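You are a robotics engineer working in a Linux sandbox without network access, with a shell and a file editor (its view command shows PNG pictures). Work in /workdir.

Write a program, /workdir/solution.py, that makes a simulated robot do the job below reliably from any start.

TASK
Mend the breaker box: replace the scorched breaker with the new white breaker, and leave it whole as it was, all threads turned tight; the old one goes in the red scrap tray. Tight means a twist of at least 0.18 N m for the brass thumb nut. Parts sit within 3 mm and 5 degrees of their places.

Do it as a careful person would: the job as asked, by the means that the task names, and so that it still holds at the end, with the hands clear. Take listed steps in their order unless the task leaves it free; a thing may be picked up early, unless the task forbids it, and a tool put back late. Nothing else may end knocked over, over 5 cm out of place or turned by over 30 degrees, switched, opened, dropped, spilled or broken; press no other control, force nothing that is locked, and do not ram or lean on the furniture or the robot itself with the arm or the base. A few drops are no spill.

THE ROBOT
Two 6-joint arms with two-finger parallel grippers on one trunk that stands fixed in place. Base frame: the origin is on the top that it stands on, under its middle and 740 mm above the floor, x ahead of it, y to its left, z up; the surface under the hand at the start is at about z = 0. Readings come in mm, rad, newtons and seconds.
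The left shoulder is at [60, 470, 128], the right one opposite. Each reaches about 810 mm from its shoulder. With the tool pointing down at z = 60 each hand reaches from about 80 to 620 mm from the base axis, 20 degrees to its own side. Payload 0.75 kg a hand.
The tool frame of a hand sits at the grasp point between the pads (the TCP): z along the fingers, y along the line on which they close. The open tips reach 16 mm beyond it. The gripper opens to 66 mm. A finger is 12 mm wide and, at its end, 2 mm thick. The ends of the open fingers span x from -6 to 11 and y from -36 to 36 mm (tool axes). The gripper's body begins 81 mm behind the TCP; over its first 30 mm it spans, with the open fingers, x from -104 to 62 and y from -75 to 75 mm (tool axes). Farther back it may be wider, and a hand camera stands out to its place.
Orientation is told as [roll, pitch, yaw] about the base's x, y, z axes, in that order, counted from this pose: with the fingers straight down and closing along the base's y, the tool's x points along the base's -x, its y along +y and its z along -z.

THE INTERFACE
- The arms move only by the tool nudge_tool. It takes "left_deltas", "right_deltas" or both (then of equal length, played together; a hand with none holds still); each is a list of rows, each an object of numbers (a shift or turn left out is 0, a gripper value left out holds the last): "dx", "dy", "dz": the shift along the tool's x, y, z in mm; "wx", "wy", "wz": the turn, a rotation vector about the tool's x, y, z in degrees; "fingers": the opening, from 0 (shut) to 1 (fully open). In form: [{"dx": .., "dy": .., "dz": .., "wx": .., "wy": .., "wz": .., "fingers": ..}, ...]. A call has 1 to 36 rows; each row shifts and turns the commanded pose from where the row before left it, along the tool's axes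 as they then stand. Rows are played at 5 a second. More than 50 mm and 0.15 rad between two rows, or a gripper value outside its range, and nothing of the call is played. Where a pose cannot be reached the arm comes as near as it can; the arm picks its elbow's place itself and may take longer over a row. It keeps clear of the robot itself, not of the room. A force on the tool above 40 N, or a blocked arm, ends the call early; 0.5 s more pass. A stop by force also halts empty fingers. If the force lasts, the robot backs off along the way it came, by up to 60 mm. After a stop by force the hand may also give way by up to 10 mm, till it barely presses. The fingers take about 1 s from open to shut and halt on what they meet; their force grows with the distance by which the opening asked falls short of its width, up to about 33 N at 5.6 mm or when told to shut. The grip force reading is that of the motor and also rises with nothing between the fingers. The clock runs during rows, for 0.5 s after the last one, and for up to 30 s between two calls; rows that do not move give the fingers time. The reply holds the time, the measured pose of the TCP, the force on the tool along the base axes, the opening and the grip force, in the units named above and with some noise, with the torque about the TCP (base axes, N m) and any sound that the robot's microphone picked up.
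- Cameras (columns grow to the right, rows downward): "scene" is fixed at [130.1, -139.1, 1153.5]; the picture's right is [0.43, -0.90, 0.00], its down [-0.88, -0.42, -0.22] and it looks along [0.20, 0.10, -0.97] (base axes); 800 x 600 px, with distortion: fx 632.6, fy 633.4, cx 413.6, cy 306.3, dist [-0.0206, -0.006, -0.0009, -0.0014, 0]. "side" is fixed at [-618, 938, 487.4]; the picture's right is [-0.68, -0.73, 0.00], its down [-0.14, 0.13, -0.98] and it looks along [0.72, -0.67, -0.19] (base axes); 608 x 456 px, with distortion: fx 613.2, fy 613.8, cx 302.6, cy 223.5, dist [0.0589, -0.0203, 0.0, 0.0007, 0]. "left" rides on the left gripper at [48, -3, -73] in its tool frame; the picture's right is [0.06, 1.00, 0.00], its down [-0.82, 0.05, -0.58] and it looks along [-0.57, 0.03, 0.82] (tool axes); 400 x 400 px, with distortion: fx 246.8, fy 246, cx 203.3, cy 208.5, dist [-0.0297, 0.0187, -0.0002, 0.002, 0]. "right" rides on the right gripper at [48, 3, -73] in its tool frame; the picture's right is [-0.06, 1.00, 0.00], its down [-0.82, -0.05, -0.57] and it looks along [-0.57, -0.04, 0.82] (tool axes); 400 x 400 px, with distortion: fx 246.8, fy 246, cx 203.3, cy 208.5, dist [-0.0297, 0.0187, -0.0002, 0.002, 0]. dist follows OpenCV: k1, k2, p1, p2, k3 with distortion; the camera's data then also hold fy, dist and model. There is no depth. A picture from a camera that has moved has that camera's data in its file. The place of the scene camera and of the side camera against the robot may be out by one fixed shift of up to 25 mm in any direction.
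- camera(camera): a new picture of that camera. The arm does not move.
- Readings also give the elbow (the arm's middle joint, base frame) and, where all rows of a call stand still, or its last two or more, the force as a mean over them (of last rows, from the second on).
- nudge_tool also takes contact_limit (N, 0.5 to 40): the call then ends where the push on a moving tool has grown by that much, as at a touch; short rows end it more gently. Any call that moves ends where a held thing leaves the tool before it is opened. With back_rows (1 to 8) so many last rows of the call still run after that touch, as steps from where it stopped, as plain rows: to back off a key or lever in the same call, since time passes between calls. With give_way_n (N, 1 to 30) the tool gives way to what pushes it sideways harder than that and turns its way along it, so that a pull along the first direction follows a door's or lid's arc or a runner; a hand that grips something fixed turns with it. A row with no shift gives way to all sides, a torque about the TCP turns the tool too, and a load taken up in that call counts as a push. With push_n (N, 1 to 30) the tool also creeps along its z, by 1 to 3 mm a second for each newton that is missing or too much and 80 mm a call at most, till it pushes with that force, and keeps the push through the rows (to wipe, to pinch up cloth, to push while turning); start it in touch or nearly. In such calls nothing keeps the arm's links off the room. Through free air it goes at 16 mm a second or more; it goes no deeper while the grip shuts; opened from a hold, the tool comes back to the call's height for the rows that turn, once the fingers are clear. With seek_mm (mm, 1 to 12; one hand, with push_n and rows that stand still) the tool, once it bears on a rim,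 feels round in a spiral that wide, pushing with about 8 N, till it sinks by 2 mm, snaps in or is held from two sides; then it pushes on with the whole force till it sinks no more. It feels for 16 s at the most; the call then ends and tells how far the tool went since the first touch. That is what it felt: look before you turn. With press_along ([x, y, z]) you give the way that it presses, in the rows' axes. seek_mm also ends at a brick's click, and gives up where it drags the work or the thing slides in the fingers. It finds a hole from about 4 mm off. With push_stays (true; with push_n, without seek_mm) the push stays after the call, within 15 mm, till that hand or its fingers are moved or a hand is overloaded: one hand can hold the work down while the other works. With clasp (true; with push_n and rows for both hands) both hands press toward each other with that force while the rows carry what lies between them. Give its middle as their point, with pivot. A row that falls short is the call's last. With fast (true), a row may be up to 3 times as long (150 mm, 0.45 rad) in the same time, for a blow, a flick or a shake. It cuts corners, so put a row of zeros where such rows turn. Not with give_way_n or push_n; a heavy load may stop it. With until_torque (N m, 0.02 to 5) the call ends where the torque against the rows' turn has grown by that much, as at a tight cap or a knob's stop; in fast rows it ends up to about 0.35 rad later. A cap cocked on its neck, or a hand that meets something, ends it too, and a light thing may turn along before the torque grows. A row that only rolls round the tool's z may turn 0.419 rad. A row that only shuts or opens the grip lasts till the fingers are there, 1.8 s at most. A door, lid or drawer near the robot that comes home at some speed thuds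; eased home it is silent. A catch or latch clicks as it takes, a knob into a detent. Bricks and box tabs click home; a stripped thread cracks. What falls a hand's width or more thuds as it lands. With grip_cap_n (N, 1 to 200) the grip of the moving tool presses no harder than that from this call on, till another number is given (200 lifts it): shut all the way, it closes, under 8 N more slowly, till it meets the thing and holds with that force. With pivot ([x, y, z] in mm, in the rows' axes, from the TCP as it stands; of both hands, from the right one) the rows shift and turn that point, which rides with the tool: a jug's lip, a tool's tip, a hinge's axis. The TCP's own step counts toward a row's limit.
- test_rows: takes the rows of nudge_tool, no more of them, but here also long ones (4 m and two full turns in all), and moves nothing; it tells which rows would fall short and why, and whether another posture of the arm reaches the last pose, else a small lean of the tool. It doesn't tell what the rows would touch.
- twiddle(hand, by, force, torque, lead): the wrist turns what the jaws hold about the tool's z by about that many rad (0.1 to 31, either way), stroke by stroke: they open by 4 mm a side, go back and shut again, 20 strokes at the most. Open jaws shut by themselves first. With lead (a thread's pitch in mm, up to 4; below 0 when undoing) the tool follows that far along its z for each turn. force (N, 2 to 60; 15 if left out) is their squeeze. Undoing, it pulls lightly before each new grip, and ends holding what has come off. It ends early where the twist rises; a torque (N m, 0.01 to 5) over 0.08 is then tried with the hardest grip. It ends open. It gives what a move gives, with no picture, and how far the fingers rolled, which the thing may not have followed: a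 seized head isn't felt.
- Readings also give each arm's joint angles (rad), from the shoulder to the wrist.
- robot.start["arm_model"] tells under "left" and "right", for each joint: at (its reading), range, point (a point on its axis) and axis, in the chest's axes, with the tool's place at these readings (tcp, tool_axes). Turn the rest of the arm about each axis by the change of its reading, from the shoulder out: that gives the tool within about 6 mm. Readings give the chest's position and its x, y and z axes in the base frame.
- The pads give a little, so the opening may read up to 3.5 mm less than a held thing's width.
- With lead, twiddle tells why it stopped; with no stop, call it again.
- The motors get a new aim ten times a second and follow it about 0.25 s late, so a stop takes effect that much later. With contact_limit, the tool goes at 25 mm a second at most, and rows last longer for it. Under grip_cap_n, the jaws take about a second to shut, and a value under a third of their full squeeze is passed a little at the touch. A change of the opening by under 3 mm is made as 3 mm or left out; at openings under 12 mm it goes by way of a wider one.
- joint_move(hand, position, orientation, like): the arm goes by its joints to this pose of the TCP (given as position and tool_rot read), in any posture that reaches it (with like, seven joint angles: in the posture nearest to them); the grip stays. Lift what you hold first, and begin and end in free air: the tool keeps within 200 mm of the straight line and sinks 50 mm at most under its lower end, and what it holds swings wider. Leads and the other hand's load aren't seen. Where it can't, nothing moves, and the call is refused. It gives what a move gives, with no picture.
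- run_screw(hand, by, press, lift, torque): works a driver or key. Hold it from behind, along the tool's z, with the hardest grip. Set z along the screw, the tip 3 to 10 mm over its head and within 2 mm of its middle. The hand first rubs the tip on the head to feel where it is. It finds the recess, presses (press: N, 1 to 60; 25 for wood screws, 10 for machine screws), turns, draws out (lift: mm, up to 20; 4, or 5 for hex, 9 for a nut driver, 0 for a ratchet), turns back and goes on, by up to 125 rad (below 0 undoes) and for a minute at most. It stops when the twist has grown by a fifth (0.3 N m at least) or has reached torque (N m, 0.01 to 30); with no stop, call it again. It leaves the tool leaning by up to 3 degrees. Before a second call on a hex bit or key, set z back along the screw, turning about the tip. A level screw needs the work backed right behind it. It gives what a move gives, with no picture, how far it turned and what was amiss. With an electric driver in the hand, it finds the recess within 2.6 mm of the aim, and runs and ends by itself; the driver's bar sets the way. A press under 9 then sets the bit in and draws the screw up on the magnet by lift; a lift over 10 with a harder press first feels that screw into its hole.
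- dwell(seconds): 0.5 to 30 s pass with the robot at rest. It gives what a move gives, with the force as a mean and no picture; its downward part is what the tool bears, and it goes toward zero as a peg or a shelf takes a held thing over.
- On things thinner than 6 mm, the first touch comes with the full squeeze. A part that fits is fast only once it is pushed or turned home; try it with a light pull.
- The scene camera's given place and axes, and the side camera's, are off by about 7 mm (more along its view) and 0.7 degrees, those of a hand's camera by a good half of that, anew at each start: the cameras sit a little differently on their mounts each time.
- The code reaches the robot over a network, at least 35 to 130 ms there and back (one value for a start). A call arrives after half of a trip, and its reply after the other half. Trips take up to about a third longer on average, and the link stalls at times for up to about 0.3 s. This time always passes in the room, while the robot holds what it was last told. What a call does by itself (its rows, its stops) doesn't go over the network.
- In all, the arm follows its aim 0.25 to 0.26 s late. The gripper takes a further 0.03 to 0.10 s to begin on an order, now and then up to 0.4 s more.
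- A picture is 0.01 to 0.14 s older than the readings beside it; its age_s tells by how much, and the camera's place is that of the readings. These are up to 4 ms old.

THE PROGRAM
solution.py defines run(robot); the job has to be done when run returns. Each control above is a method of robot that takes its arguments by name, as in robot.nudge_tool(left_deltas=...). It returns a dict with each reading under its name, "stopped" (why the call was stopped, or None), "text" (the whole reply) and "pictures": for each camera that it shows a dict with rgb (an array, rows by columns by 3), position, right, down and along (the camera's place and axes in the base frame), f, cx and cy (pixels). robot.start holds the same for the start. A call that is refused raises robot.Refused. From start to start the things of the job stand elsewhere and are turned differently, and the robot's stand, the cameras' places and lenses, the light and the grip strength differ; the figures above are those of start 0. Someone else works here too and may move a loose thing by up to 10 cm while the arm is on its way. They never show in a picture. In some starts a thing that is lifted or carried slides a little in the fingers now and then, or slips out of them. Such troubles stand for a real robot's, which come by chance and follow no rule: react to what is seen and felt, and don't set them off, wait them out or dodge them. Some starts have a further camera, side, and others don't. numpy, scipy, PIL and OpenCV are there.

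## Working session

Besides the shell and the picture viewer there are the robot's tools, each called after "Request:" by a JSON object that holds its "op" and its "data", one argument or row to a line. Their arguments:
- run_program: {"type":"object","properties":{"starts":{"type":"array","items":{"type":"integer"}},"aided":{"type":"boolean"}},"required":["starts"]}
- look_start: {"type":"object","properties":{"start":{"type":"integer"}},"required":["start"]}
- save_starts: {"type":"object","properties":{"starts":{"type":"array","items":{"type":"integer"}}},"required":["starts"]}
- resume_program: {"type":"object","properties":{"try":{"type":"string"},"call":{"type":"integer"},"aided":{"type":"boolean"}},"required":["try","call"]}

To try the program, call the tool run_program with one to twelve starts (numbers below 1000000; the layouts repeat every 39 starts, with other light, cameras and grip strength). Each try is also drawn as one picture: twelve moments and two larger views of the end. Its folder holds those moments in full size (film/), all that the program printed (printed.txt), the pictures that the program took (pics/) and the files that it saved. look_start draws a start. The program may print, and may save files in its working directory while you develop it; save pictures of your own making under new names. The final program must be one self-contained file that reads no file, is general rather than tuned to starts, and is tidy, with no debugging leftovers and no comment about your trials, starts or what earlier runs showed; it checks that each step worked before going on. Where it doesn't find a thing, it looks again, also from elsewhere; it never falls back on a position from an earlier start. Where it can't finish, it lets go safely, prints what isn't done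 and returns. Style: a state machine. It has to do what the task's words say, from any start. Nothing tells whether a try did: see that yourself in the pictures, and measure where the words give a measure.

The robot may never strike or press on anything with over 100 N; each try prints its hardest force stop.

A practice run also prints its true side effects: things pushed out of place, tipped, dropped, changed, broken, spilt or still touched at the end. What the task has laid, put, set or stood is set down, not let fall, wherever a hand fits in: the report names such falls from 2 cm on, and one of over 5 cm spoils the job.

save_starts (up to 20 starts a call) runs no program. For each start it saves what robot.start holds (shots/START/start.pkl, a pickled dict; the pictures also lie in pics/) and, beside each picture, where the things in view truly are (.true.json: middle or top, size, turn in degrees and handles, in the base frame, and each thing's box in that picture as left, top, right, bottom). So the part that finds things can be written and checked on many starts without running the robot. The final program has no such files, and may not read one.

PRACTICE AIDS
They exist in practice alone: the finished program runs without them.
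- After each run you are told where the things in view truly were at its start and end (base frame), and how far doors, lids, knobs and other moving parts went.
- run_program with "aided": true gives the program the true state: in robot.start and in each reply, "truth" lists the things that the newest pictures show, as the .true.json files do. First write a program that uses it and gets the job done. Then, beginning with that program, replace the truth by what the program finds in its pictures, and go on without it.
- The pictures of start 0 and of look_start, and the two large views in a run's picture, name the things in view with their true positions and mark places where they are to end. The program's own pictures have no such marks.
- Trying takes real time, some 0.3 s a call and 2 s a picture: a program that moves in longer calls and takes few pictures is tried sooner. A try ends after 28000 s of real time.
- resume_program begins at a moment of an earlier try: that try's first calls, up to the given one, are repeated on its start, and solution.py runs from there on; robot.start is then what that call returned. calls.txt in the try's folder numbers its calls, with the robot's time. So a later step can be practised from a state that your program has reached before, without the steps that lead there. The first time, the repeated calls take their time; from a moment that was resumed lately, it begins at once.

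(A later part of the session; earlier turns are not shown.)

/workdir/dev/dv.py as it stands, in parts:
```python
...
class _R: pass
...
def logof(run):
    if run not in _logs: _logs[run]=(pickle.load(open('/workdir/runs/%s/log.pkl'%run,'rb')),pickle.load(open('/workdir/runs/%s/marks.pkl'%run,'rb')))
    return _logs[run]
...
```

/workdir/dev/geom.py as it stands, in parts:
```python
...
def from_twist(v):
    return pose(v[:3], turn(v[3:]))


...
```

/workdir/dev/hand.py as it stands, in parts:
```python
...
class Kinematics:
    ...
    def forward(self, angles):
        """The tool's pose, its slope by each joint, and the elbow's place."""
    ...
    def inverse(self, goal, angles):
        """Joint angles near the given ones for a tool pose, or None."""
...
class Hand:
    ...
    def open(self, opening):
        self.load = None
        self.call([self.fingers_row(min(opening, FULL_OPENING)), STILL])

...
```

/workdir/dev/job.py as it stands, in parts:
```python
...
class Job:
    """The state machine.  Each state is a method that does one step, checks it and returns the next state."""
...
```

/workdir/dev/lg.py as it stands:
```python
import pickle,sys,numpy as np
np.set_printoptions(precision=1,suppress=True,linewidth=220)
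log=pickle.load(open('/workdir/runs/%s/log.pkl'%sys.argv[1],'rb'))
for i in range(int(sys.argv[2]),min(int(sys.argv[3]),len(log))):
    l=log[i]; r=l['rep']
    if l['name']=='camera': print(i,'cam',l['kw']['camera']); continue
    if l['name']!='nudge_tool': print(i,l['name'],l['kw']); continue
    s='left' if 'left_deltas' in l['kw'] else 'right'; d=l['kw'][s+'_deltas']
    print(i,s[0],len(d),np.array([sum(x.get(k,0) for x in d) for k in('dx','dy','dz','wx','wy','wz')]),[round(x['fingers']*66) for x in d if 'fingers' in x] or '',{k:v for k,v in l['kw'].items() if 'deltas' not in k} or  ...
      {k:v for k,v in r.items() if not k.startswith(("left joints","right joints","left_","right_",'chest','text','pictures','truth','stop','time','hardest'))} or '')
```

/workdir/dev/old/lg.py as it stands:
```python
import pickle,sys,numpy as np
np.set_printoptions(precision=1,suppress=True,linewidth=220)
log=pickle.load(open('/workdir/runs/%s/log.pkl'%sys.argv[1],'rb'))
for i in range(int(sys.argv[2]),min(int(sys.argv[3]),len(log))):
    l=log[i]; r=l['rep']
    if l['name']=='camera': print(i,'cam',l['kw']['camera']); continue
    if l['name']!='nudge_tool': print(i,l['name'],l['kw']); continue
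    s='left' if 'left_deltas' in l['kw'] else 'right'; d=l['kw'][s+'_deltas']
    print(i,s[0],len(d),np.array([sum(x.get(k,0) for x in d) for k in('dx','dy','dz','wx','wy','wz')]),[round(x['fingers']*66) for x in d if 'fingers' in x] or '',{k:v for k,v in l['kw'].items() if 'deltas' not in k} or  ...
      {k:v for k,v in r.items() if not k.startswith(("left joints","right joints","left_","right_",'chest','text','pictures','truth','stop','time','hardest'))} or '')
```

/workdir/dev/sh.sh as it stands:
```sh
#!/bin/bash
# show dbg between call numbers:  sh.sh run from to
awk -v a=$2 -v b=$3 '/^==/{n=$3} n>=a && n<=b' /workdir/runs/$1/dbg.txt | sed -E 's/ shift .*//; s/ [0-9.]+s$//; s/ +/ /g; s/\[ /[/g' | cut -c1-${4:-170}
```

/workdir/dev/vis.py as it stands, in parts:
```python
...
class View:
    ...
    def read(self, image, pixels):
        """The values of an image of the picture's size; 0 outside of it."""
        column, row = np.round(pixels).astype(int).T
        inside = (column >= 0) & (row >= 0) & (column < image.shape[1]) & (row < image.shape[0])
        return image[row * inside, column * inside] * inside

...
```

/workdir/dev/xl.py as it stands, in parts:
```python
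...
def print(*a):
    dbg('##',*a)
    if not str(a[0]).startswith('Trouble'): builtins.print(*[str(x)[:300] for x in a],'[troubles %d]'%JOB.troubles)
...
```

```bash
cd /workdir; cat > tmp/p1.py <<'E'
import pickle,sys,numpy as np,glob
np.set_printoptions(precision=1,suppress=True,linewidth=220)
for run in sys.argv[1:]:
    log=pickle.load(open('/workdir/runs/%s/log.pkl'%run,'rb')); last={}
    for i,l in enumerate(log):
        if l['name']!='nudge_tool': continue
        s='left' if 'left_deltas' in l['kw'] else 'right'
        if 'push_n' in l['kw']:
            out='%s %d push %.0f dz %.1f F %.0f'%(run[-7:],i,l['kw']['push_n'],l['rep'][s+'_position'][2]-last[s],l['rep'][s+'_contact_force'][2]); z=l['rep'][s+'_position'][2]; n=0
            for m in log[i+1:i+6]:
                if m['name']!='nudge_tool': continue
                if 'push_n' in m['kw']: out+=' | push'; break
                d=m['kw'][s+'_deltas']; dz=sum(x.get('dz',0) for x in d); r=m['rep']
                out+=' | %s%.0f: %.1f F %.0f %s'%('open ' if any('fingers' in x for x in d) else '',-dz,r[s+'_position'][2]-z,r[s+'_contact_force'][2],r.get('heard','')+('STOP' if r['stopped'] else '')); z=r[s+'_position'][2]
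                if abs(dz)>15: break
            print(out)
        last[s]=l['rep'][s+'_position'][2]
E
python3 tmp/p1.py 021_start10 021_start15 021_start33 021_start35 021_start8 021_start9; python3 - <<'E'
import pickle
log=pickle.load(open('/workdir/runs/021_start10/log.pkl','rb'))
for i in (420,422,423): print(log[i]['rep']['text'][:900]); print()
E
```

```text
start10 120 push 2 dz -11.0 F 3 | open 0: -0.5 F 4  | 38: 22.6 F -6 
start10 180 push 2 dz -8.0 F 7 | open 0: -2.1 F 3  | 35: 23.3 F -7 
start10 208 push 2 dz -6.4 F 5 | open 0: -1.5 F 3  | 36: 28.5 F -6 
start10 238 push 2 dz -5.2 F 7 | push
start10 239 push 2 dz -0.3 F 4 | open 0: -2.8 F -1  | 37: 22.8 F -5 
start10 288 push 2 dz -0.4 F 3 | open 0: -0.5 F 2  | 39: 27.1 F -5 
start10 369 push 23 dz -3.5 F 25 | open 0: -4.4 F 15  | 36: 12.4 F -4 
start10 420 push 23 dz -3.6 F 26 | open 0: 0.0 F 0  | 42: 6.2 F -6 pop
start10 484 push 3 dz 0.0 F 8 | open 0: 0.0 F -1  | 42: 23.4 F -5 
start10 541 push 2 dz -2.3 F 5 | open 0: -0.6 F 1  | 39: 28.8 F -6 
start10 729 push 2 dz -3.9 F -0 | open 0: -0.2 F 0  | 39: 24.8 F -4 
start15 106 push 2 dz -8.5 F 9 | open 0: -1.2 F 4  | 37: 21.3 F -5 
start15 180 push 2 dz -8.4 F 6 | open 0: -1.1 F 3  | 36: 23.1 F -6 
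start15 201 push 2 dz -5.2 F 6 | open 0: -0.1 F -0  | 36: 27.4 F -6 
start15 226 push 2 dz -4.3 F 6 | push
start15 227 push 2 dz 0.1 F 2 | open 0: -1.3 F 1  | 38: 22.9 F -6 
start15 253 push 2 dz -7.6 F 2 | open 0: -1.3 F 3  | 36: 25.2 F -6 
start15 322 push 23 dz -4.7 F 25 | open 0: -3.9 F 14  | 38: 11.7 F -5 
start15 377 push 23 dz -4.5 F 25 | open 0: -1.3 F 18  | 40: 7.3 F -6 
start15 433 push 3 dz -1.0 F 6 | push
start15 435 push 4 dz -0.4 F 8 | open 0: -2.2 F 3  | 37: 22.3 F -6 
start15 481 push 2 dz -3.1 F 7 | open 0: -1.1 F 3  | 39: 23.8 F -6 
start15 542 push 2 dz -3.1 F 4 | open 0: -1.0 F 1  | 40: 26.1 F -5 
start15 700 push 2 dz -3.2 F 5 | open 0: -3.2 F -1  | 21: 20.7 F -3 
start33 120 push 2 dz -6.8 F 2 | open 0: -1.7 F 0  | 37: 20.9 F -3 
start33 191 push 2 dz -6.8 F 3 | open 0: -0.2 F 4  | 34: 27.2 F -5 
start33 220 push 2 dz -4.5 F 5 | open 0: -1.0 F 3  | 35: 26.6 F -6 
start33 246 push 2 dz -9.1 F 9 | push
start33 247 push 2 dz -0.1 F 7 | open 0: -2.4 F 3  | 36: 20.5 F -6 
start33 272 push 2 dz -7.1 F 2 | open 0: -0.2 F 2  | 37: 26.6 F -6 
start33 340 push 23 dz -1.1 F 23 | push
start33 342 push 30 dz -2.2 F 32 | open 0: 0.1 F 28 snap | 38: 5.9 F -4 
start33 428 push 23 dz -5.0 F 26 | open 0: -9.5 F 5  | 30: 12.8 F -6 
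start33 487 push 23 dz -3.9 F 25 | open 0: -1.4 F 4 snapSTOP | 41: 27.9 F -5 
start33 546 push 3 dz -4.7 F 6 | open 0: -0.5 F 2  | 39: 27.3 F -5 
start33 602 push 2 dz -5.2 F 6 | open 0: -1.2 F 3  | 37: 25.2 F -6 
start33 799 push 6 dz -12.3 F 3 | push
start33 800 push 2 dz 0.0 F 3 | open 0: 0.2 F -1  | 45: 31.8 F -5 
start35 137 push 2 dz -9.0 F 10 | open 0: -1.3 F 3  | 37: 21.8 F -6 
start35 205 push 2 dz -9.2 F 6 | open 0: -1.3 F 3  | 37: 21.1 F -6 
start35 228 push 2 dz -5.2 F 6 | open 0: -1.7 F 3  | 35: 26.6 F -6 
start35 263 push 2 dz -7.9 F 8 | push
start35 264 push 2 dz -0.7 F 6 | open 0: -3.5 F -0  | 35: 19.9 F -7 
start35 295 push 2 dz -6.7 F 3 | open 0: -0.2 F 3  | 37: 28.1 F -6 
start35 361 push 23 dz -4.1 F 24 | open 0: -5.3 F 14  | 36: 10.6 F -6 
start35 414 push 23 dz -5.3 F 28 | open 0: -1.3 F 18  | 40: 5.7 F -5 
start35 471 push 3 dz -2.4 F 7 | push
start35 473 push 4 dz -0.5 F 7 | open 0: -2.5 F 2  | 40: 25.1 F -6 
start35 524 push 2 dz -2.0 F 5 | open 0: -0.1 F 2  | 41: 27.4 F -5 
start35 708 push 2 dz -2.2 F 5 | open 0: -1.5 F 2  | 38: 17.9 F -4 
_start8 112 push 2 dz -9.1 F 6 | open 0: 0.1 F 0  | 39: 21.7 F -6 
_start8 174 push 2 dz -7.9 F 3 | open 0: -0.2 F 1  | 37: 23.3 F -6 
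_start8 197 push 2 dz -6.8 F 3 | open 0: -0.1 F 0  | 37: 28.0 F -6 
_start8 221 push 2 dz -6.0 F 5 | push
_start8 222 push 2 dz 0.0 F 2 | open 0: 0.1 F -0  | 40: 24.6 F -6 
_start8 249 push 2 dz -1.6 F 3 | open 0: 0.1 F -1  | 39: 27.3 F -5 
_start8 304 push 23 dz -1.2 F 23 | open 0: 0.1 F -1  | 40: 8.4 F -5 
_start8 352 push 6 dz -7.7 F 3 | push
_start8 353 push 23 dz -1.8 F 26 | open 0: 0.1 F 1  | 42: 7.0 F -6 
_start9 105 push 2 dz -8.9 F 8 | open 0: -1.4 F 3  | 38: 21.4 F -7 
_start9 169 push 2 dz -0.5 F 2 | open 0: -0.3 F 2  | 37: 27.4 F -6 
_start9 196 push 2 dz -5.7 F 5 | open 0: -1.2 F 3  | 35: 26.7 F -6 
_start9 223 push 2 dz -6.3 F 5 | push
_start9 224 push 2 dz 0.1 F 2 | open 0: -2.0 F 1  | 37: 22.8 F -7 
_start9 252 push 2 dz -5.8 F 4 | open 0: -2.0 F 3  | 37: 25.5 F -6 
_start9 310 push 23 dz -4.4 F 23 | open 0: -2.9 F 0 STOP | 40: 26.9 F -6 
_start9 358 push 23 dz -2.0 F 26 | push
_start9 360 push 30 dz -4.8 F 32 | open 0: -1.7 F 26  | 40: 4.8 F -4 
time_s: 614.5
left_position: [307.2, 435.0, 292.6]
left_tool_rot: [0.021, -0.068, -0.012]
left_contact_force: [0.4, 0.4, 0.5]
left_mean force: [-0.06, 0.13, 0.01]
left_wrist_torque: [-0.01, 0.02, 0.03]
left_grip_width: 34.3
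left_grip_force: 0.1
left_joint angles: [0.166, -0.382, 0.0, 1.74, -0.031, 1.719, 0.148]
left_elbow: [4.2, 479.0, 428.9]
right_position: [354.1, -43.8, 88.5]
right_tool_rot: [0.012, -0.175, 0.033]
right_contact_force: [-4.9, -6.4, 25.6]
right_mean force: [-3.06, -2.49, 20.95]
right_wrist_torque: [-0.75, 0.4, -0.12]
right_grip_width: 39.1
right_grip_force: 32.8
right_joint angles: [1.019, 0.536, 0.0, 1.272, -0.147, 1.23, 1.026]
right_elbow: [167.1, -296.0, 356.0]
right joints allow a turn about the tool's z of: [1.92, -4.014]
chest position: [0.0, -0.1, 127.9]
chest axes: [[1.0, 0.0, 0.0003], [0.0, 1.0, 0.0], [-0.0003, 0.0, 1.0]]
heard: snap

time_s: 617.2
left_position: [307.2, 435.0, 292.6]
left_tool_rot: [0.021, -0.068, -0.012]
left_contact_force: [-0.5, -0.3, -0.6]
left_mean force: [-0.01, 0.23, -0.27]
left_wrist_torque: [0.03, 0.03, 0.02]
left_grip_width: 34.3
left_grip_force: 0.2
left_joint angles: [0.166, -0.382, 0.0, 1.74, -0.031, 1.719, 0.148]
left_elbow: [4.2, 479.0, 428.9]
right_position: [354.1, -43.8, 88.5]
right_tool_rot: [0.011, -0.176, 0.033]
right_contact_force: [1.9, 3.1, 0.3]
right_mean force: [1.9, 3.41, 1.31]
right_wrist_torque: [-0.11, 0.17, -0.02]
right_grip_width: 53.0
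right_grip_force: 0.0
right_joint angles: [1.021, 0.536, 0.0, 1.272, -0.148, 1.23, 1.028]
right_elbow: [167.1, -296.0, 356.0]
right joints allow a turn about the tool's z of: [1.92, -4.014]
chest position: [0.0, -0.1, 127.9]
chest axes: [[1.0, 0.0, 0.0], [0.0, 1.0, 0.0], [0.0, 0.0, 1.0]]

time_s: 619.2
left_position: [307.2, 435.0, 292.6]
left_tool_rot: [0.021, -0.068, -0.012]
left_contact_force: [0.2, 1.5, -0.4]
left_wrist_torque: [0.01, 0.01, -0.02]
left_grip_width: 34.3
left_grip_force: 0.0
left_joint angles: [0.166, -0.382, 0.0, 1.74, -0.031, 1.719, 0.148]
left_elbow: [4.2, 479.0, 428.9]
right_position: [350.2, -47.1, 94.7]
right_tool_rot: [-0.013, -0.159, 0.033]
right_contact_force: [0.8, 0.4, -5.9]
right_wrist_torque: [0.17, -0.19, 0.04]
right_grip_width: 53.0
right_grip_force: 0.0
right_joint angles: [1.023, 0.532, 0.0, 1.255, -0.145, 1.279, 1.026]
right_elbow: [166.0, -296.0, 356.1]
right joints allow a turn about the tool's z of: [1.92, -4.014]
chest position: [0.0, -0.1, 127.9]
chest axes: [[1.0, 0.0, 0.0], [0.0, 1.0, 0.0], [0.0, 0.0, 1.0]]
heard: pop
```

```bash
cd /workdir; cat > tmp/k1.py <<'E'
exec(open('/workdir/dev/dv.py').read())
np.set_printoptions(precision=3)
for run in sys.argv[1:]:
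    log,marks=logof(run); r=_R(); r.start={**marks[0][3],**log[0]['rep']}; j=Job(r)
    X=[];Y=[];last=None;pushed={'left':0,'right':0}
    for i,l in enumerate(log):
        if l['name']=='nudge_tool':
            s='left' if 'left_deltas' in l['kw'] else 'right'; last=l
            if 'push_n' in l['kw'] or l['rep']['stopped']: pushed[s]=1
        if 'snap' in l and l['kw']['camera']=='right' and not pushed['right']:
            h=pickle.loads(l['snap'])[1]['right']; H=j.hands['right']
            J=H.arm.forward(h['angles'])[1]; rep=last['rep']
            w=np.r_[np.array(rep['right_contact_force'])/1000,rep['right_wrist_torque']]
            X.append(J.T@w); Y.append(np.degrees(h['aim']-h['angles']))
    X=np.array(X);Y=np.array(Y)
    print(run,len(X))
    for k in range(6):
        A=np.c_[X[:,k],np.ones(len(X))]; c=np.linalg.lstsq(A,Y[:,k],rcond=None)[0]; print('  j',k,c,'res %.3f of %.3f'%((A@c-Y[:,k]).std(),Y[:,k].std()))
E
python3 tmp/k1.py 021_start10 021_start8 021_start35
```

```text
021_start10 15
  j 0 [-0.065 -0.051] res 0.166 of 0.167
  j 1 [-0.151 -0.18 ] res 0.516 of 0.560
  j 2 [-0.105  0.162] res 0.374 of 0.482
  j 3 [-1.395  0.097] res 0.235 of 0.269
  j 4 [ 0.008 -0.239] res 0.210 of 0.210
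  j 5 [ 3.858 -0.166] res 0.219 of 0.231
021_start8 15
  j 0 [-0.329 -0.092] res 0.204 of 0.218
  j 1 [-0.274 -0.26 ] res 0.582 of 0.665
  j 2 [-0.213  0.125] res 0.421 of 0.624
  j 3 [0.278 0.552] res 0.222 of 0.224
  j 4 [ 0.033 -0.239] res 0.333 of 0.336
  j 5 [-3.028 -0.244] res 0.220 of 0.227
021_start35 19
  j 0 [-0.461 -0.137] res 0.215 of 0.250
  j 1 [-0.162 -0.201] res 0.850 of 0.875
  j 2 [-0.163  0.216] res 0.845 of 0.942
  j 3 [0.858 0.211] res 0.292 of 0.310
  j 4 [ 0.051 -0.173] res 0.440 of 0.450
  j 5 [ 1.208 -0.251] res 0.310 of 0.312
```

```bash
cd /workdir; cat > tmp/k1.py <<'E'
exec(open('/workdir/dev/dv.py').read())
np.set_printoptions(precision=3)
for run in sys.argv[1:]:
  log,marks=logof(run); r=_R(); r.start={**marks[0][3],**log[0]['rep']}; j=Job(r)
  for side in ('right',):
    H=j.hands[side]; X=[];Y=[];prev=None
    for i,l in enumerate(log):
        if l['name']!='nudge_tool' or side+'_deltas' not in l['kw']: continue
        H.read(l['rep']); rep=l['rep']; T,J,_=H.arm.forward(H.angles)
        tq=J.T@np.r_[np.array(rep[side+'_contact_force'])/1000,rep[side+'_wrist_torque']]*np.array([1,1,1,1,1,1])
        tq=J[:3].T@np.array(rep[side+'_contact_force'])/1000+J[3:].T@np.array(rep[side+'_wrist_torque'])
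        rows=l['kw'][side+'_deltas']
        if prev is not None and len(rows)==1 and len(l['kw'])==1 and not rep['stopped'] and 'dz' in rows[0] and prev[2]:
            x=rows[0]; D=from_twist(np.r_[[x[k] for k in('dx','dy','dz')],np.radians([x[k] for k in('wx','wy','wz')])])
            q=H.arm.inverse(H.arm.forward(prev[0])[0]@D,prev[0])
            if q is not None: X.append(np.degrees(q-H.angles)); Y.append(tq-prev[1])
        prev=(H.angles.copy(),tq,len(l['kw'])==1 and not rep['stopped'])
    X=np.array(X);Y=np.array(Y); print(run,len(X))
    for k in range(6):
        c=X[:,k]@Y[:,k]/(X[:,k]@X[:,k]); print('  j',k,'K %.3f Nm/deg'%c,'res %.3f of %.3f'%((c*X[:,k]-Y[:,k]).std(),Y[:,k].std()), 'x sd %.2f'%X[:,k].std())
E
python3 tmp/k1.py 021_start10 021_start8 021_start35; python3 - <<'E'
import pickle
log=pickle.load(open('/workdir/runs/021_start10/log.pkl','rb'))
for t in log[421]['rep']['truth']: print(t)
E
```

```text
021_start10 219
  j 0 K -0.281 Nm/deg res 0.385 of 0.387 x sd 0.13
  j 1 K -1.074 Nm/deg res 1.086 of 1.248 x sd 0.57
  j 2 K -3.910 Nm/deg res 1.642 of 1.975 x sd 0.28
  j 3 K -0.172 Nm/deg res 0.157 of 0.160 x sd 0.19
  j 4 K -0.148 Nm/deg res 1.253 of 1.254 x sd 0.30
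  j 5 K -0.066 Nm/deg res 0.044 of 0.049 x sd 0.31
021_start8 84
  j 0 K -0.540 Nm/deg res 0.353 of 0.357 x sd 0.10
  j 1 K -0.854 Nm/deg res 1.021 of 1.126 x sd 0.55
  j 2 K -2.505 Nm/deg res 1.731 of 1.977 x sd 0.38
  j 3 K -0.155 Nm/deg res 0.173 of 0.175 x sd 0.17
  j 4 K -0.370 Nm/deg res 1.341 of 1.346 x sd 0.33
  j 5 K -0.026 Nm/deg res 0.038 of 0.038 x sd 0.21
021_start35 206
  j 0 K -0.424 Nm/deg res 0.353 of 0.355 x sd 0.09
  j 1 K -0.658 Nm/deg res 0.938 of 1.004 x sd 0.55
  j 2 K -1.475 Nm/deg res 1.989 of 2.032 x sd 0.27
  j 3 K -0.303 Nm/deg res 0.154 of 0.165 x sd 0.19
  j 4 K -1.293 Nm/deg res 1.334 of 1.408 x sd 0.35
  j 5 K -0.065 Nm/deg res 0.044 of 0.048 x sd 0.30
{'name': 'grey breaker cover', 'centre': [99.0, -192.0, 24.0], 'size': [204.0, 144.0, 48.0], 'yaw': -90.0, 'tilt': 0, 'foot_top_z': [0.0, 48.0]}
{'name': 'grey main switch', 'centre': [317.0, -10.0, 57.0], 'size': [35.0, 80.0, 73.0], 'yaw': -90.0, 'tilt': 0, 'foot_top_z': [20.0, 93.0]}
{'name': 'new white breaker', 'centre': [317.0, -46.0, 57.0], 'size': [35.0, 80.0, 73.0], 'yaw': -90.0, 'tilt': 0, 'foot_top_z': [20.0, 93.0]}
{'name': 'cream lighting breaker', 'centre': [317.0, -82.0, 57.0], 'size': [35.0, 80.0, 73.0], 'yaw': -90.0, 'tilt': 0, 'foot_top_z': [20.0, 93.0]}
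{'name': 'orange busbar', 'centre': [349.0, -46.0, 70.0], 'size': [106.0, 13.0, 28.0], 'yaw': -90.0, 'tilt': 0, 'foot_top_z': [56.0, 84.0]}
{'name': 'brass thumb nut', 'centre': [321.0, 109.0, 20.0], 'size': [26.0, 25.0, 16.0], 'yaw': -44.0, 'tilt': 0, 'foot_top_z': [12.0, 28.0]}
{'name': 'brass thumb nut', 'centre': [320.0, -192.0, 20.0], 'size': [26.0, 25.0, 16.0], 'yaw': -1.0, 'tilt': 0, 'foot_top_z': [12.0, 28.0]}
{'name': 'scorched breaker', 'centre': [432.0, -366.0, 53.0], 'size': [35.0, 80.0, 73.0], 'yaw': -89.0, 'tilt': 0, 'foot_top_z': [16.0, 89.0]}
{'name': 'red scrap tray inside', 'top': [429.0, -365.0, 16.0], 'size': [120.0, 120.0], 'yaw': -90.0}
{'name': 'wooden breaker case', 'centre': [317.0, -46.0, 51.0], 'size': [200.0, 140.0, 78.0], 'yaw': -90.0, 'tilt': 0, 'foot_top_z': [12.0, 90.0]}
{'name': 'teal kit board', 'centre': [358.0, -45.0, 19.0], 'size': [800.0, 330.0, 38.0], 'yaw': -90.0, 'tilt': 0, 'foot_top_z': [0.0, 38.0]}
{'name': 'green t-shirt', 'centre': [276.0, 507.0, 29.0], 'corners': [[187.0, 427.0, 16.0], [288.0, 396.0, 20.0], [382.0, 613.0, 8.0], [254.0, 632.0, 21.0]], 'top_z': 88.0, 'own_corners': [[191.0, 506.0, 6.0], [274.0, 474.0, 18.0], [254.0, 607.0, 5.0], [261.0, 433.0, 5.0]], 'lies_open': 0.19, 'neck': [343.0, 594.0, 7.0]}
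{'name': 'blue wash tub', 'centre': [404.0, 510.0, 25.0], 'size': [290.0, 450.0, 50.0], 'yaw': -90.0, 'tilt': 0, 'foot_top_z': [0.0, 50.0]}
{'name': 'fuse board leaflet', 'centre': [636.0, 120.0, 133.0], 'size': [420.0, 193.0, 265.0], 'yaw': -90.0, 'tilt': 0, 'foot_top_z': [0.0, 265.0]}
{'name': 'grey t-shirt', 'centre': [496.0, 507.0, 29.0], 'corners': [[407.0, 427.0, 16.0], [508.0, 396.0, 20.0], [602.0, 613.0, 8.0], [474.0, 632.0, 21.0]], 'top_z': 88.0, 'own_corners': [[411.0, 506.0, 6.0], [494.0, 474.0, 18.0], [474.0, 607.0, 5.0], [481.0, 433.0, 5.0]], 'lies_open': 0.19, 'neck': [563.0, 594.0, 7.0]}
{'name': 'red scrap tray', 'centre': [429.0, -365.0, 30.0], 'size': [130.0, 130.0, 35.0], 'yaw': -90.0, 'tilt': 0, 'foot_top_z': [12.0, 47.0]}
```

```bash
cd /workdir; cat > tmp/k1.py <<'E'
exec(open('/workdir/dev/dv.py').read())
np.set_printoptions(precision=3)
for run in sys.argv[1:]:
  log,marks=logof(run); r=_R(); r.start={**marks[0][3],**log[0]['rep']}; j=Job(r)
  for side in ('right',):
    H=j.hands[side]; D_=[];prev=None
    for i,l in enumerate(log):
        if l['name']!='nudge_tool' or side+'_deltas' not in l['kw']: continue
        H.read(l['rep']); rep=l['rep']; T,J,_=H.arm.forward(H.angles); J[:3]/=1000
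        w=np.r_[rep[side+'_contact_force'],rep[side+'_wrist_torque']]
        rows=l['kw'][side+'_deltas']
        if prev is not None and len(rows)==1 and len(l['kw'])==1 and not rep['stopped'] and 'dz' in rows[0] and prev[2]:
            x=rows[0]; D=from_twist(np.r_[[x[k] for k in('dx','dy','dz')],np.radians([x[k] for k in('wx','wy','wz')])])
            q=H.arm.inverse(H.arm.forward(prev[0])[0]@D,prev[0])
            if q is not None: D_.append((np.degrees(q-H.angles),w-prev[1],J))
        prev=(H.angles.copy(),w,len(l['kw'])==1 and not rep['stopped'])
    print(run,len(D_))
    for nm,f,sl in (('pinv v',lambda J:np.linalg.pinv(J[:3].T),slice(0,3)),('pinv full F',lambda J:np.linalg.pinv(J.T)[:3],slice(0,3)),('pinv full M',lambda J:np.linalg.pinv(J.T)[3:],slice(3,6)),('pinv w',lambda J:np.linalg.pinv(J[3:].T),slice(3,6)),('wrist only',lambda J:np.c_[np.zeros((3,3)),np.linalg.pinv(J[3:,3:].T)],slice(3,6))):
        A=np.vstack([f(J)*x for x,w,J in D_]); b=np.concatenate([w[sl] for x,w,J in D_]); c=np.linalg.lstsq(A,b,rcond=None)[0]
        print('  ',nm,c,'res %.3f of %.3f'%((A@c-b).std(),b.std()))
E
python3 tmp/k1.py 021_start10 021_start8 021_start35
```

```text
021_start10 219
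   pinv v [ -0.268  -2.535  -7.157  -0.035  -3.247 475.249] res 3.109 of 4.320
   pinv full F [ -0.193  -2.039  -2.122 -19.993   1.41    0.01 ] res 2.931 of 4.320
   pinv full M [ 0.173  0.064 -0.132 -0.216 -0.217 -0.074] res 0.139 of 0.159
   pinv w [-0.218  0.146  0.414 -0.228 -0.993 -0.176] res 0.138 of 0.159
   wrist only [ 0.     0.     0.    -0.216 -0.392 -0.075] res 0.140 of 0.159
021_start8 84
   pinv v [   -0.882    -2.758    -5.304     0.466    -3.916 -1704.067] res 3.387 of 4.457
   pinv full F [-0.542 -2.06  -1.25   2.823  1.371 -0.052] res 3.157 of 4.457
   pinv full M [ 0.495 -0.029  0.049 -0.208 -0.206 -0.018] res 0.145 of 0.155
   pinv w [ 0.017 -0.023 -0.03  -0.224 -0.822 -0.047] res 0.145 of 0.155
   wrist only [ 0.    -0.     0.    -0.216 -0.269 -0.022] res 0.145 of 0.155
021_start35 206
   pinv v [ -0.488  -2.506  -3.533  -1.311  -3.642 533.328] res 3.779 of 4.537
   pinv full F [-0.608 -2.246 -0.374 18.186  1.503 -0.121] res 3.465 of 4.537
   pinv full M [ 0.114  0.01   0.15  -0.158 -0.23  -0.04 ] res 0.149 of 0.161
   pinv w [-0.101  0.05  -0.351 -0.168 -0.95  -0.129] res 0.148 of 0.161
   wrist only [ 0.     0.     0.    -0.165 -0.274 -0.057] res 0.149 of 0.161
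```

```bash
cd /workdir; dev/sh.sh 021_start33 280 338; python3 dev/lg.py 021_start33 318 340 | cut -c1-150; grep -h "sink" runs/021_start*/dbg.txt | sed -E 's/ +/ /g; s/\[ /[/g' | head -70
```

```text
== lift:new 290 t 453.9
 292 new breaker 0.74 177 [-0.2 0.7 0.2 0.1 0.3 0.1]
 292 box 0.83 668 [-0.1 -0.2 0.1 0.1 0.1 0.1]
 true [([264.0, -238.0, 68.0], 85.0, 0)]
== insert:new 292 t 455.9
 294 new breaker 0.69 164 [0.4 0. -0.1 0.1 -0.4 0. ]
 294 box 0.86 300 [1.6 -0.5 1.2 0.2 -0.2 1. ]
 296 new breaker 0.69 163 [-0. 0. 0. 0. 0. -0.]
 296 box 0.86 337 [0.2 0. 0.3 -0. -0.3 -0.2]
 297 new breaker 0.69 163 [0. 0. -0. 0. -0. -0.]
 297 box 0.84 330 [-0.2 -0.2 0.5 0. -0. 0.1]
 302 new breaker 0.69 164 [0. -0. -0. -0. -0. -0.]
 302 box 0.83 319 [-0.6 0.2 -0.8 -0. 0.6 0.1]
 307 new breaker 0.70 166 [-0. -0. -0.1 0. 0. 0. ]
 307 box 0.84 334 [0.3 -0.1 0.1 0. -0.1 -0.1]
 sink True 32 [0.4 0.2 76.9 0. -0.1 -0. ] [3.4 0.1 5.1 0.2 0.1 -0.2] [-2.8 -5.4 12.4]
 true [([321.0, -95.0, 62.0], -91.0, 0)]
318 r 1 [ 0.  -0.1  1.7 -0.   0.1  0. ]   -> [319.1, -94.2, 133.7] [  1.5  -1.3 -85.3] F [1.4, 1.9, 2.4] tz 0.0 w 44.6 481.1  
319 r 1 [-0.1  0.1  1.2 -0.   0.  -0. ]   -> [318.9, -94.5, 133.1] [  1.5  -1.3 -85.3] F [1.1, 1.3, 2.2] tz 0.03 w 44.6 481.9  
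320 r 1 [-0.1 -0.2  3.  -0.1  0.1  0. ]   -> [318.6, -94.4, 130.8] [  1.5  -1.2 -85.3] F [0.8, 0.8, 1.3] tz 0.04 w 44.6 482.7  
321 r 1 [-0.1  0.1  5.5  0.4 -0.5 -0.1]   -> [318.7, -94.3, 125.1] [  1.3  -1.5 -85.6] F [-1.3, -1.6, 0.5] tz 0.05 w 44.6 483.5  
322 r 1 [ 0.6  0.   1.9 -0.2  0.2 -0. ]   -> [319.9, -94.4, 123.2] [  1.5  -1.5 -85.6] F [1.0, 1.0, 2.0] tz 0.04 w 44.6 484.5  
323 r 1 [ 0.3 -0.4  1.2 -0.   0.1 -0.1]   -> [319.3, -94.3, 121.4] [  1.5  -1.5 -85.6] F [1.7, 1.3, 1.7] tz 0.05 w 44.6 485.3  
324 r 1 [-0.  -0.1  1.6 -0.1  0.1 -0. ]   -> [319.3, -94.3, 121.0] [  1.5  -1.5 -85.6] F [0.2, -1.5, 1.9] tz 0.05 w 44.6 486.1  
325 r 1 [-0.1 -0.1  2.2 -0.1  0.1 -0. ]   -> [319.0, -94.4, 118.2] [  1.5  -1.4 -85.6] F [0.9, 0.9, 0.9] tz 0.05 w 44.6 486.9  
326 r 1 [-0.2  0.   5.2  0.4 -0.5  0. ]   -> [318.4, -94.5, 112.4] [  1.4  -1.6 -85.6] F [-0.9, -1.9, -0.7] tz 0.03 w 44.6 487.7  
327 r 1 [ 0.4 -0.1  3.7 -0.2  0.3 -0. ]   -> [318.3, -94.4, 108.9] [  1.4  -1.6 -85.6] F [1.3, 0.5, 2.0] tz 0.05 w 44.6 488.5  
328 r 1 [ 0.1  0.   2.1 -0.1  0.1 -0. ]   -> [318.6, -94.0, 106.5] [  1.3  -1.7 -85.4] F [-0.3, -2.2, 2.2] tz 0.13 w 44.6 489.3  
329 r 1 [ 0.3  0.2  0.1 -0.1  0.1 -0. ]   -> [319.0, -94.1, 105.9] [  1.3  -1.6 -85.2] F [1.9, 0.5, 3.2] tz 0.12 w 44.6 490.1  
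330 r 1 [-0.3  0.   2.6 -0.1  0.1  0.3]   -> [319.2, -94.1, 103.9] [  1.4  -1.5 -85.2] F [1.3, -0.4, 3.0] tz 0.12 w 44.6 490.9  
331 r 1 [-0.3 -0.4  6.9  0.5 -0.7 -0.1]   -> [319.3, -94.3, 97.2] [  1.2  -1.8 -85.7] F [-1.0, -2.9, 0.0] tz 0.04 w 44.6 491.7  
332 r 1 [ 0.7  0.3  1.9 -0.2  0.3 -0. ]   -> [319.6, -94.2, 94.2] [  1.2  -1.7 -85.4] F [0.8, 0.2, 2.4] tz 0.12 w 44.6 492.5  
333 r 1 [ 0.   0.2  1.6 -0.1  0.1  0.1]   -> [320.2, -94.4, 93.1] [  1.3  -1.6 -85.3] F [0.3, -1.1, 3.7] tz 0.07 w 44.6 493.3  
334 r 1 [-0.1  0.   1.  -0.   0.1 -0. ]   -> [320.2, -94.4, 91.4] [  1.3  -1.5 -85.3] F [1.5, 0.7, 2.0] tz 0.11 w 44.6 494.1  
335 r 1 [-0.1 -0.   1.5 -0.1  0.1 -0. ]   -> [320.2, -94.4, 91.0] [  1.3  -1.5 -85.3] F [0.7, 1.2, 3.0] tz 0.05 w 44.6 494.9  
336 r 1 [-0.1 -0.1  2.2 -0.1  0.1  0. ]   -> [320.2, -94.5, 87.5] [  1.6  -1.4 -85.7] F [3.8, 2.3, 5.2] tz 0.02 w 44.6 495.7  
337 r 1 [ 2.   0.5 -1.8 -0.2  0.3 -0.1]   -> [320.2, -94.5, 87.5] [  1.6  -1.3 -85.7] F [-0.5, -2.8, 0.6] tz 0.13 w 44.6 496.5  
338 r 1 [-1.7 -1.   3.4  0.1 -0.2  0. ]   -> [320.2, -94.3, 87.5] [  1.7  -1.1 -85.6] F [4.8, 5.2, 7.7] tz 0.07 w 44.6 497.3  
339 r 1 [-0.6 -0.7  8.1  0.6 -0.8 -0. ]   -> [320.2, -94.3, 87.4] [  1.7  -1.1 -85.6] F [-2.8, -5.4, 12.4] tz 0.04 w 44.6 498.1  
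 sink True 29 [0.1 0.1 79. 0.2 -0.1 0.1] [1.6 -0.2 3.8 -0.3 0.1 -0.1] [-1. -3.2 0.9]
 sink True 2 [0.3 0.2 11.2 0.4 -0.4 0.1] [-0.3 0.6 3.2 0.1 -0.1 -0.2] [1.4 2.7 2.7]
 sink True 17 [-0.3 -0.2 25.6 -0.1 0. 0. ] [0.7 1.4 -0.5 -0.4 -0.2 -0.1] [-4.7 -8.2 9.7]
 sink True 7 [0.7 0.2 22.9 -0.7 0.4 -0. ] [0.9 1.6 10. 0.5 -0.4 0. ] [3. 4.9 -2.1]
 sink True 4 [0.4 0.1 20.6 -0.3 0.3 0.1] [-0.1 -0.2 8.3 -0.2 0.6 -0.1] [-0.1 -1.4 3.7]
 sink True 24 [0. 0.4 77.3 -0.1 0.1 -0.1] [0. -0.6 2.1 -0.2 0.3 0. ] [1.6 2.2 1.7]
 sink False 1 [-0.4 0.3 13.4 0.4 -0.5 0.2] [-0.6 0.2 13. 0.3 -0.5 0.2] [1.4 -2.8 14.5]
 sink False 3 [-1.3 2.9 13.9 -1.2 0.4 1.7] [6.2 0.4 10.4 1.1 -0.8 -0.7] [5. 4.4 20. ]
 sink True 5 [-0.3 0.1 12.2 0.1 0.1 0.5] [-1.1 0.4 2.9 0.5 0.4 -0.1] [-1.6 -2.4 2.5]
 sink False 2 [0.4 0.1 29.4 0.1 0.1 -0.4] [0.2 0.1 27.9 0. 0.3 -0.4] [-0.2 2.4 13.2]
 sink False 1 [0.9 -3.4 21.8 0.4 0.5 -0.4] [1.1 -2.9 21.8 0.2 -0.1 -0.5] [-3.2 -16. 18. ]
 sink False 1 [1.1 -0.7 27.9 0.1 -0.2 -0.4] [1.2 -0.6 28. -0. -0.4 -0.3] [-1.4 -4.1 10.3]
 sink False 1 [-0.9 -2.6 23.1 -0.7 -0.5 1.9] [0.5 -1.3 22.6 0.3 -0.4 0.5] [-2.8 -14.4 18.3]
 sink True 19 [-0. -0.5 79.9 -0.2 -0.6 -0.1] [1.3 -0.3 3.6 -0.4 0.4 0.4] [1.3 0.1 1.8]
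 sink True 21 [0.2 0.1 78.2 -0.4 -0.2 -0.3] [0.4 -0.2 3.9 -0.3 0.6 0.2] [0.4 -3.3 0.6]
 sink True 4 [-0.2 -0.7 13.8 0.2 -0.5 -0.1] [-1.1 0.6 4.6 0.3 -0.4 -0.5] [-0.1 0. 4.3]
 sink True 29 [0.1 0.4 78.7 -0.1 -0.4 -0. ] [0.4 0.2 1.6 -0.7 -0. -0.1] [0.3 -0.8 2.4]
 sink False 8 [-0.4 0.3 14.3 0. 0.5 0.1] [1.8 1.9 8.3 1. -0.4 0.3] [0.8 0.1 9.9]
 sink True 0 [-1.3 1. 1.7 0.2 0.3 -0. ] [-1.3 1. 1.7 0.2 0.3 -0. ] [-3.6 -5.2 -0.3]
 sink True 17 [-0.2 -0.4 78.9 0.1 -0. 0.2] [0.6 -1.3 4.8 -0.2 0.3 -0.2] [0.7 1.3 2. ]
 sink True 7 [0. 0.2 15.9 -0. 0.8 0. ] [0.3 0.7 3.8 0.7 0.2 -0.1] [6.5 10.8 1.5]
 sink True 12 [-0. -0.1 26.7 0. 0.1 0.2] [0.6 0.9 5. -0.1 0.1 -0.2] [-1.5 -1.5 5. ]
 sink True 3 [0.2 -0.3 20.3 0.3 -0.2 -0. ] [-0.1 1.2 7.9 -0.4 0.6 -0. ] [-0.6 -2.8 1.9]
 sink True 2 [0.4 -0. 20.2 0.5 -0.1 0. ] [0.2 1.4 10.6 -0.3 0.6 -0.2] [-1.4 -2.9 1.9]
 sink True 11 [0. 0. 22.7 -0.3 -0.2 0.1] [0.6 -1.1 9.1 -0.8 -0.6 0.1] [-5.4 8. 6.4]
 sink True 35 [0.3 0. 77.7 -0.4 -0.1 -0.2] [-0.3 -1.1 4.8 -0.1 0.6 0.1] [1.7 2.8 2.7]
 sink True 2 [-0.2 -0.3 9.8 0.6 -0.6 -0. ] [-0.9 1.1 3.5 0.4 -0.5 0.2] [-3.4 -4.3 3.5]
 sink True 32 [0.4 0.2 76.9 0. -0.1 -0. ] [3.4 0.1 5.1 0.2 0.1 -0.2] [-2.8 -5.4 12.4]
 sink True 31 [-0. -0.8 78.1 1. -0.4 0. ] [1.5 1.2 5. 0.6 -0.3 0.1] [6. 7.7 -0.9]
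 sink True 2 [0.2 0.6 13.5 0.8 0.1 0. ] [-0.8 1.1 4.3 0.1 0.7 0.1] [-2.9 -1.8 1.7]
 sink True 9 [-0.3 0.2 28.9 0.6 -0.2 -0.2] [-0.4 -0.1 4.4 -0.4 0.9 -0.2] [-2.5 -7.4 -1.1]
 sink True 3 [0. -0.2 19.7 0.2 -0.6 -0. ] [0.8 1.7 9.3 -0.2 -0. -0.4] [1.1 0.9 3.9]
 sink False 5 [0.3 -0.4 21. 0. 0.3 0.1] [1.4 2.6 17. 1.3 -0.4 -0.2] [2.8 5.5 10.2]
 sink True 0 [-0.5 0.2 4.8 2.2 -0.6 -0.4] [-0.5 0.2 4.8 2.2 -0.6 -0.4] [1.6 3.5 3.2]
 sink True 16 [-0.6 -0.5 78.6 0.8 -1. 0.1] [1.4 1. 4. -0.4 -0.3 -0.1] [3.4 3.1 2.4]
 sink True 8 [-0.4 0.2 12.2 -0.3 -0.3 0.2] [0. 0.6 4.8 0.3 -0.9 -0. ] [-0.9 -0.5 3.3]
 sink True 8 [-0.7 -0.4 25.6 0.7 -0.2 0.1] [0.6 1.6 3.5 0.1 -0.2 -0.3] [-0.6 0.1 4.3]
 sink True 3 [-0.1 0.3 22.7 0. -0.2 0.1] [0.9 1.4 5.8 -0.7 0.1 -0.1] [0.1 1.4 2.8]
 sink True 4 [-0.4 0.2 21.6 0.4 -0.1 -0.2] [0.3 -0.9 9.9 -0.6 -0.6 0. ] [2.7 -3.3 4.5]
 sink True 53 [0.4 -0.5 76.3 0.5 -0.5 0.1] [3.1 2.6 5. 0.2 0.2 -0.2] [3.6 4.1 3.1]
 sink False 4 [-0.3 -0.1 11.6 0.3 0.1 -0.1] [1.8 2.3 12.2 1.4 -0.9 0.3] [2.1 5.1 7.9]
 sink False 1 [2.4 3.1 10.3 2.3 -1.8 1.7] [2.4 3.4 9.5 0.8 -0.5 0.2] [-5.5 -8.5 14.8]
 sink False 4 [-0.4 0.9 14.1 0.6 -0.3 0. ] [1.6 1.7 7.6 0. -0.7 -0.3] [-1.3 0.5 16.7]
 sink False 1 [3.1 2.5 7.7 -0. -0.9 -0.3] [2.9 2.6 7.7 0. -0.7 0.3] [3.7 5.9 17.2]
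 sink True 2 [-0.2 0.2 11.2 0.5 -0.4 0.1] [-0.5 0.7 3.2 -0.2 -0.2 0.2] [-4.5 -6.2 2.3]
 sink True 22 [-0.2 0.3 76.6 0. 0.2 -0.1] [0.2 0.8 1.2 -0.2 0.2 0.1] [0.9 2.6 7.5]
 sink False 3 [0.4 -0.2 13.3 0.3 -0.3 0.2] [0.8 1.1 8.8 0.5 -0.4 0.3] [-2.8 -2. 11.1]
 sink True 0 [-0.6 2.4 1.2 1.7 -0. 0.2] [-0.6 2.4 1.2 1.7 -0. 0.2] [1.2 1.8 3.1]
 sink True 23 [-0.3 0.1 77.5 -0. 0.1 -0.3] [1.9 -1.5 4.1 -0.5 0.5 -0.1] [-0.9 -3.1 3.9]
 sink True 3 [-0.1 0. 13.9 0.2 -0.6 -0. ] [-0.9 0.8 4.7 0.8 -0.5 0.3] [2.1 3.7 9.7]
```

```bash
cd /workdir; grep -l "held thing left" runs/*/dbg.txt runs/*/calls.txt runs/*/printed.txt 2>/dev/null; ls runs | tr '\n' ' '; python3 - <<'E'
import pickle,glob,collections
for d in sorted(glob.glob('/workdir/runs/021_*')):
    log=pickle.load(open(d+'/log.pkl','rb'))
    print(d[-8:],[(i,l['name'][:3],l['rep']['heard']) for i,l in enumerate(log) if l['rep'].get('heard')])
E
python3 dev/lg.py 021_start10 305 311 | cut -c1-220;  python3 dev/lg.py 021_start11 186 192 | cut -c1-220; python3 dev/lg.py 021_start12 243 252 | cut -c1-220
```

```text
runs/018_start2/dbg.txt
runs/021_start10/dbg.txt
runs/021_start11/dbg.txt
runs/012_start2/printed.txt
runs/013_start2/printed.txt
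003_start0 004_start1 004_start2 004_start5 005_start2 006_start2 006_start3 006_start7 007_start2 008_start2 009_start2 010_start2 011_start2 012_start2 013_start2 014_start1 014_start5 014_start7 015_start7 016_start7 017_start7 018_start0 018_start2 018_start7 019_start0 019_start1 019_start3 019_start4 019_start5 019_start7 020_start1 021_start10 021_start11 021_start12 021_start13 021_start14 021_start15 021_start16 021_start33 021_start35 021_start38 021_start8 021_start9 _start10 [(228, 'nud', 'pop'), (261, 'nud', 'pop'), (369, 'nud', 'snap'), (420, 'nud', 'snap'), (423, 'nud', 'pop')]
_start11 [(494, 'nud', 'pop'), (524, 'nud', 'pop'), (594, 'nud', 'snap'), (599, 'nud', 'pop'), (686, 'nud', 'snap'), (689, 'nud', 'pop'), (691, 'nud', 'snap')]
_start12 [(219, 'nud', 'pop'), (248, 'nud', 'pop'), (251, 'nud', 'pop'), (326, 'nud', 'snap')]
_start13 [(214, 'nud', 'pop'), (242, 'nud', 'pop'), (313, 'nud', 'snap'), (367, 'nud', 'snap')]
_start14 [(233, 'nud', 'pop'), (261, 'nud', 'pop'), (350, 'nud', 'snap'), (402, 'nud', 'snap')]
_start15 [(217, 'nud', 'pop'), (243, 'nud', 'pop'), (317, 'nud', 'pop'), (318, 'nud', 'snap'), (322, 'nud', 'snap'), (377, 'nud', 'snap')]
_start16 [(231, 'nud', 'pop'), (261, 'nud', 'pop'), (342, 'nud', 'snap'), (388, 'nud', 'snap')]
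_start33 [(237, 'nud', 'pop'), (262, 'nud', 'pop'), (340, 'nud', 'pop'), (344, 'nud', 'snap'), (428, 'nud', 'snap'), (487, 'nud', 'snap, pop'), (489, 'nud', 'snap')]
_start35 [(253, 'nud', 'pop'), (285, 'nud', 'pop'), (361, 'nud', 'snap'), (414, 'nud', 'snap')]
_start38 [(248, 'nud', 'pop'), (299, 'nud', 'pop'), (409, 'nud', 'pop'), (411, 'nud', 'snap'), (417, 'nud', 'snap'), (721, 'nud', 'snap'), (725, 'nud', 'pop'), (726, 'nud', 'snap')]
1_start8 [(211, 'nud', 'pop'), (239, 'nud', 'pop'), (304, 'nud', 'snap'), (353, 'nud', 'snap')]
1_start9 [(213, 'nud', 'pop'), (242, 'nud', 'pop'), (310, 'nud', 'snap'), (358, 'nud', 'snap')]
305 r 3 [ 1.1 -0.1 -4.7 -0.2 -0.5  0.1] [0] {'grip_cap_n': 200.0} -> [463.9, -137.8, 76.7] [ -1.5  -2.7 -17.3] F [-0.5, -0.4, 0.4] tz 0.01 w 44.5 478.8  
306 r 7 [ -1.6   0.9 -29.6  -0.8  -0.5  -0.3]   -> [463.1, -138.0, 91.4] [ -2.   -2.3 -17.1] F [1.2, 1.0, -8.1] tz 0.01 w 44.5 480.8  
307 cam right
308 r 19 [146.5 -54.9 -76.5   2.2   2.9  71. ]   -> [455.6, -132.7, 170.8] [ -2.   -2.  -19.1] F [-1.5, 0.0, -0.4] tz -0.01 w 0.0 483.8 stopped in row 7 (right hand): the held thing left the tool; the commanded pose is n
309 r 4 [-0. -0.  0. -0. -0.  0.]   -> [455.6, -132.7, 170.8] [ -2.   -2.  -19.1] F [0.2, 0.2, -0.2] tz -0.05 w 0.0 485.2  
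310 r 2 [0. 0. 0. 0. 0. 0.] [10]  -> [455.4, -133.2, 170.9] [ -2.2  -2.  -19.1] F [-8.4, -7.6, -3.7] tz 0.01 w 9.9 486.3  
186 r 1 [ -1.5  -2.4 -13.9   1.4  -1.8  -0.1]   -> [270.3, -44.5, 92.3] [-0.5  1.4 92.7] F [3.7, 8.9, -1.5] tz 0.0 w 23.2 330.4  
187 r 1 [-0.8  1.4 -0.  -0.4 -0.2  0.5]   -> [269.3, -44.1, 92.8] [-0.3  1.2 92.6] F [3.1, 8.0, -1.9] tz 0.0 w 23.2 331.2  
188 r 3 [-0.4  0.3  5.6 -0.2  0.7 -0.4] [0] {'grip_cap_n': 200.0} -> [268.9, -44.0, 93.2] [-0.2  1.2 92.5] F [-3.1, -5.4, -0.4] tz 0.05 w 9.2 332.7  
189 r 7 [ -1.   -0.7 -29.4   0.5  -0.9   0. ]   -> [269.6, -43.2, 114.2] [-0.2  1.3 92.4] F [-1.7, -4.5, -1.7] tz 0.05 w 0.0 335.1 stopped in row 7 (right hand): the held thing left the tool; the commanded pose is now th
190 r 4 [ 0.  0.  0. -0. -0. -0.]   -> [269.6, -43.2, 114.3] [-0.2  1.3 92.4] F [-2.3, -3.2, -1.4] tz 0.02 w 0.0 336.5  
191 r 2 [0. 0. 0. 0. 0. 0.] [10]  -> [269.4, -43.5, 114.4] [-0.1  1.4 92.4] F [-2.1, -3.4, -1.2] tz 0.03 w 10.0 338.2  
243 cam right
244 r 1 [ 0.6  0.4  0.9 -0.1  0.1 -0.8]   -> [321.3, -40.9, 82.7] [-3.5  3.1 89.8] F [0.9, 2.3, 4.0] tz -0.08 w 58.7 418.1  
245 r 1 [ 2.   0.7 -0.  -0.2  0.6 -0. ]   -> [320.9, -44.6, 79.4] [-3.2  4.4 90. ] F [-6.3, -9.3, -0.4] tz -0.03 w 58.7 418.9  
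246 r 1 [ -2.4  -0.6 -15.8   0.7  -2.2   0.8]   -> [321.1, -41.9, 83.1] [-3.4  3.3 89.6] F [6.8, 13.1, -0.5] tz 0.01 w 58.7 419.7  
247 r 3 [-0.7 -2.2  5.3 -0.1  0.5 -0.1] [0] {'grip_cap_n': 200.0} -> [320.8, -41.7, 83.5] [-3.3  3.5 89.6] F [-4.8, -8.1, 0.3] tz -0.02 w 44.6 421.3  
248 r 7 [ -0.3  -2.4 -31.1   0.6  -1.   -0.2]   -> [321.3, -41.0, 103.7] [-3.3  3.4 89.7] F [0.4, 1.0, -7.5] tz 0.03 w 44.6 423.8  {'heard': 'pop'}
249 r 8 [  2.8  -0.5 -62.7   0.   -0.   -0.5]   -> [319.0, -41.0, 165.7] [-3.3  3.5 89.9] F [1.5, 2.7, -7.1] tz -0.01 w 44.6 426.0  
250 cam right
251 r 16 [ 359.8 -106.7   20.2    2.7    3.     0.4]   -> [425.6, -400.4, 182.3] [-5.8  4.3 89.2] F [10.0, 2.4, 0.9] tz -0.1 w 44.6 430.6  {'heard': 'pop'}
```

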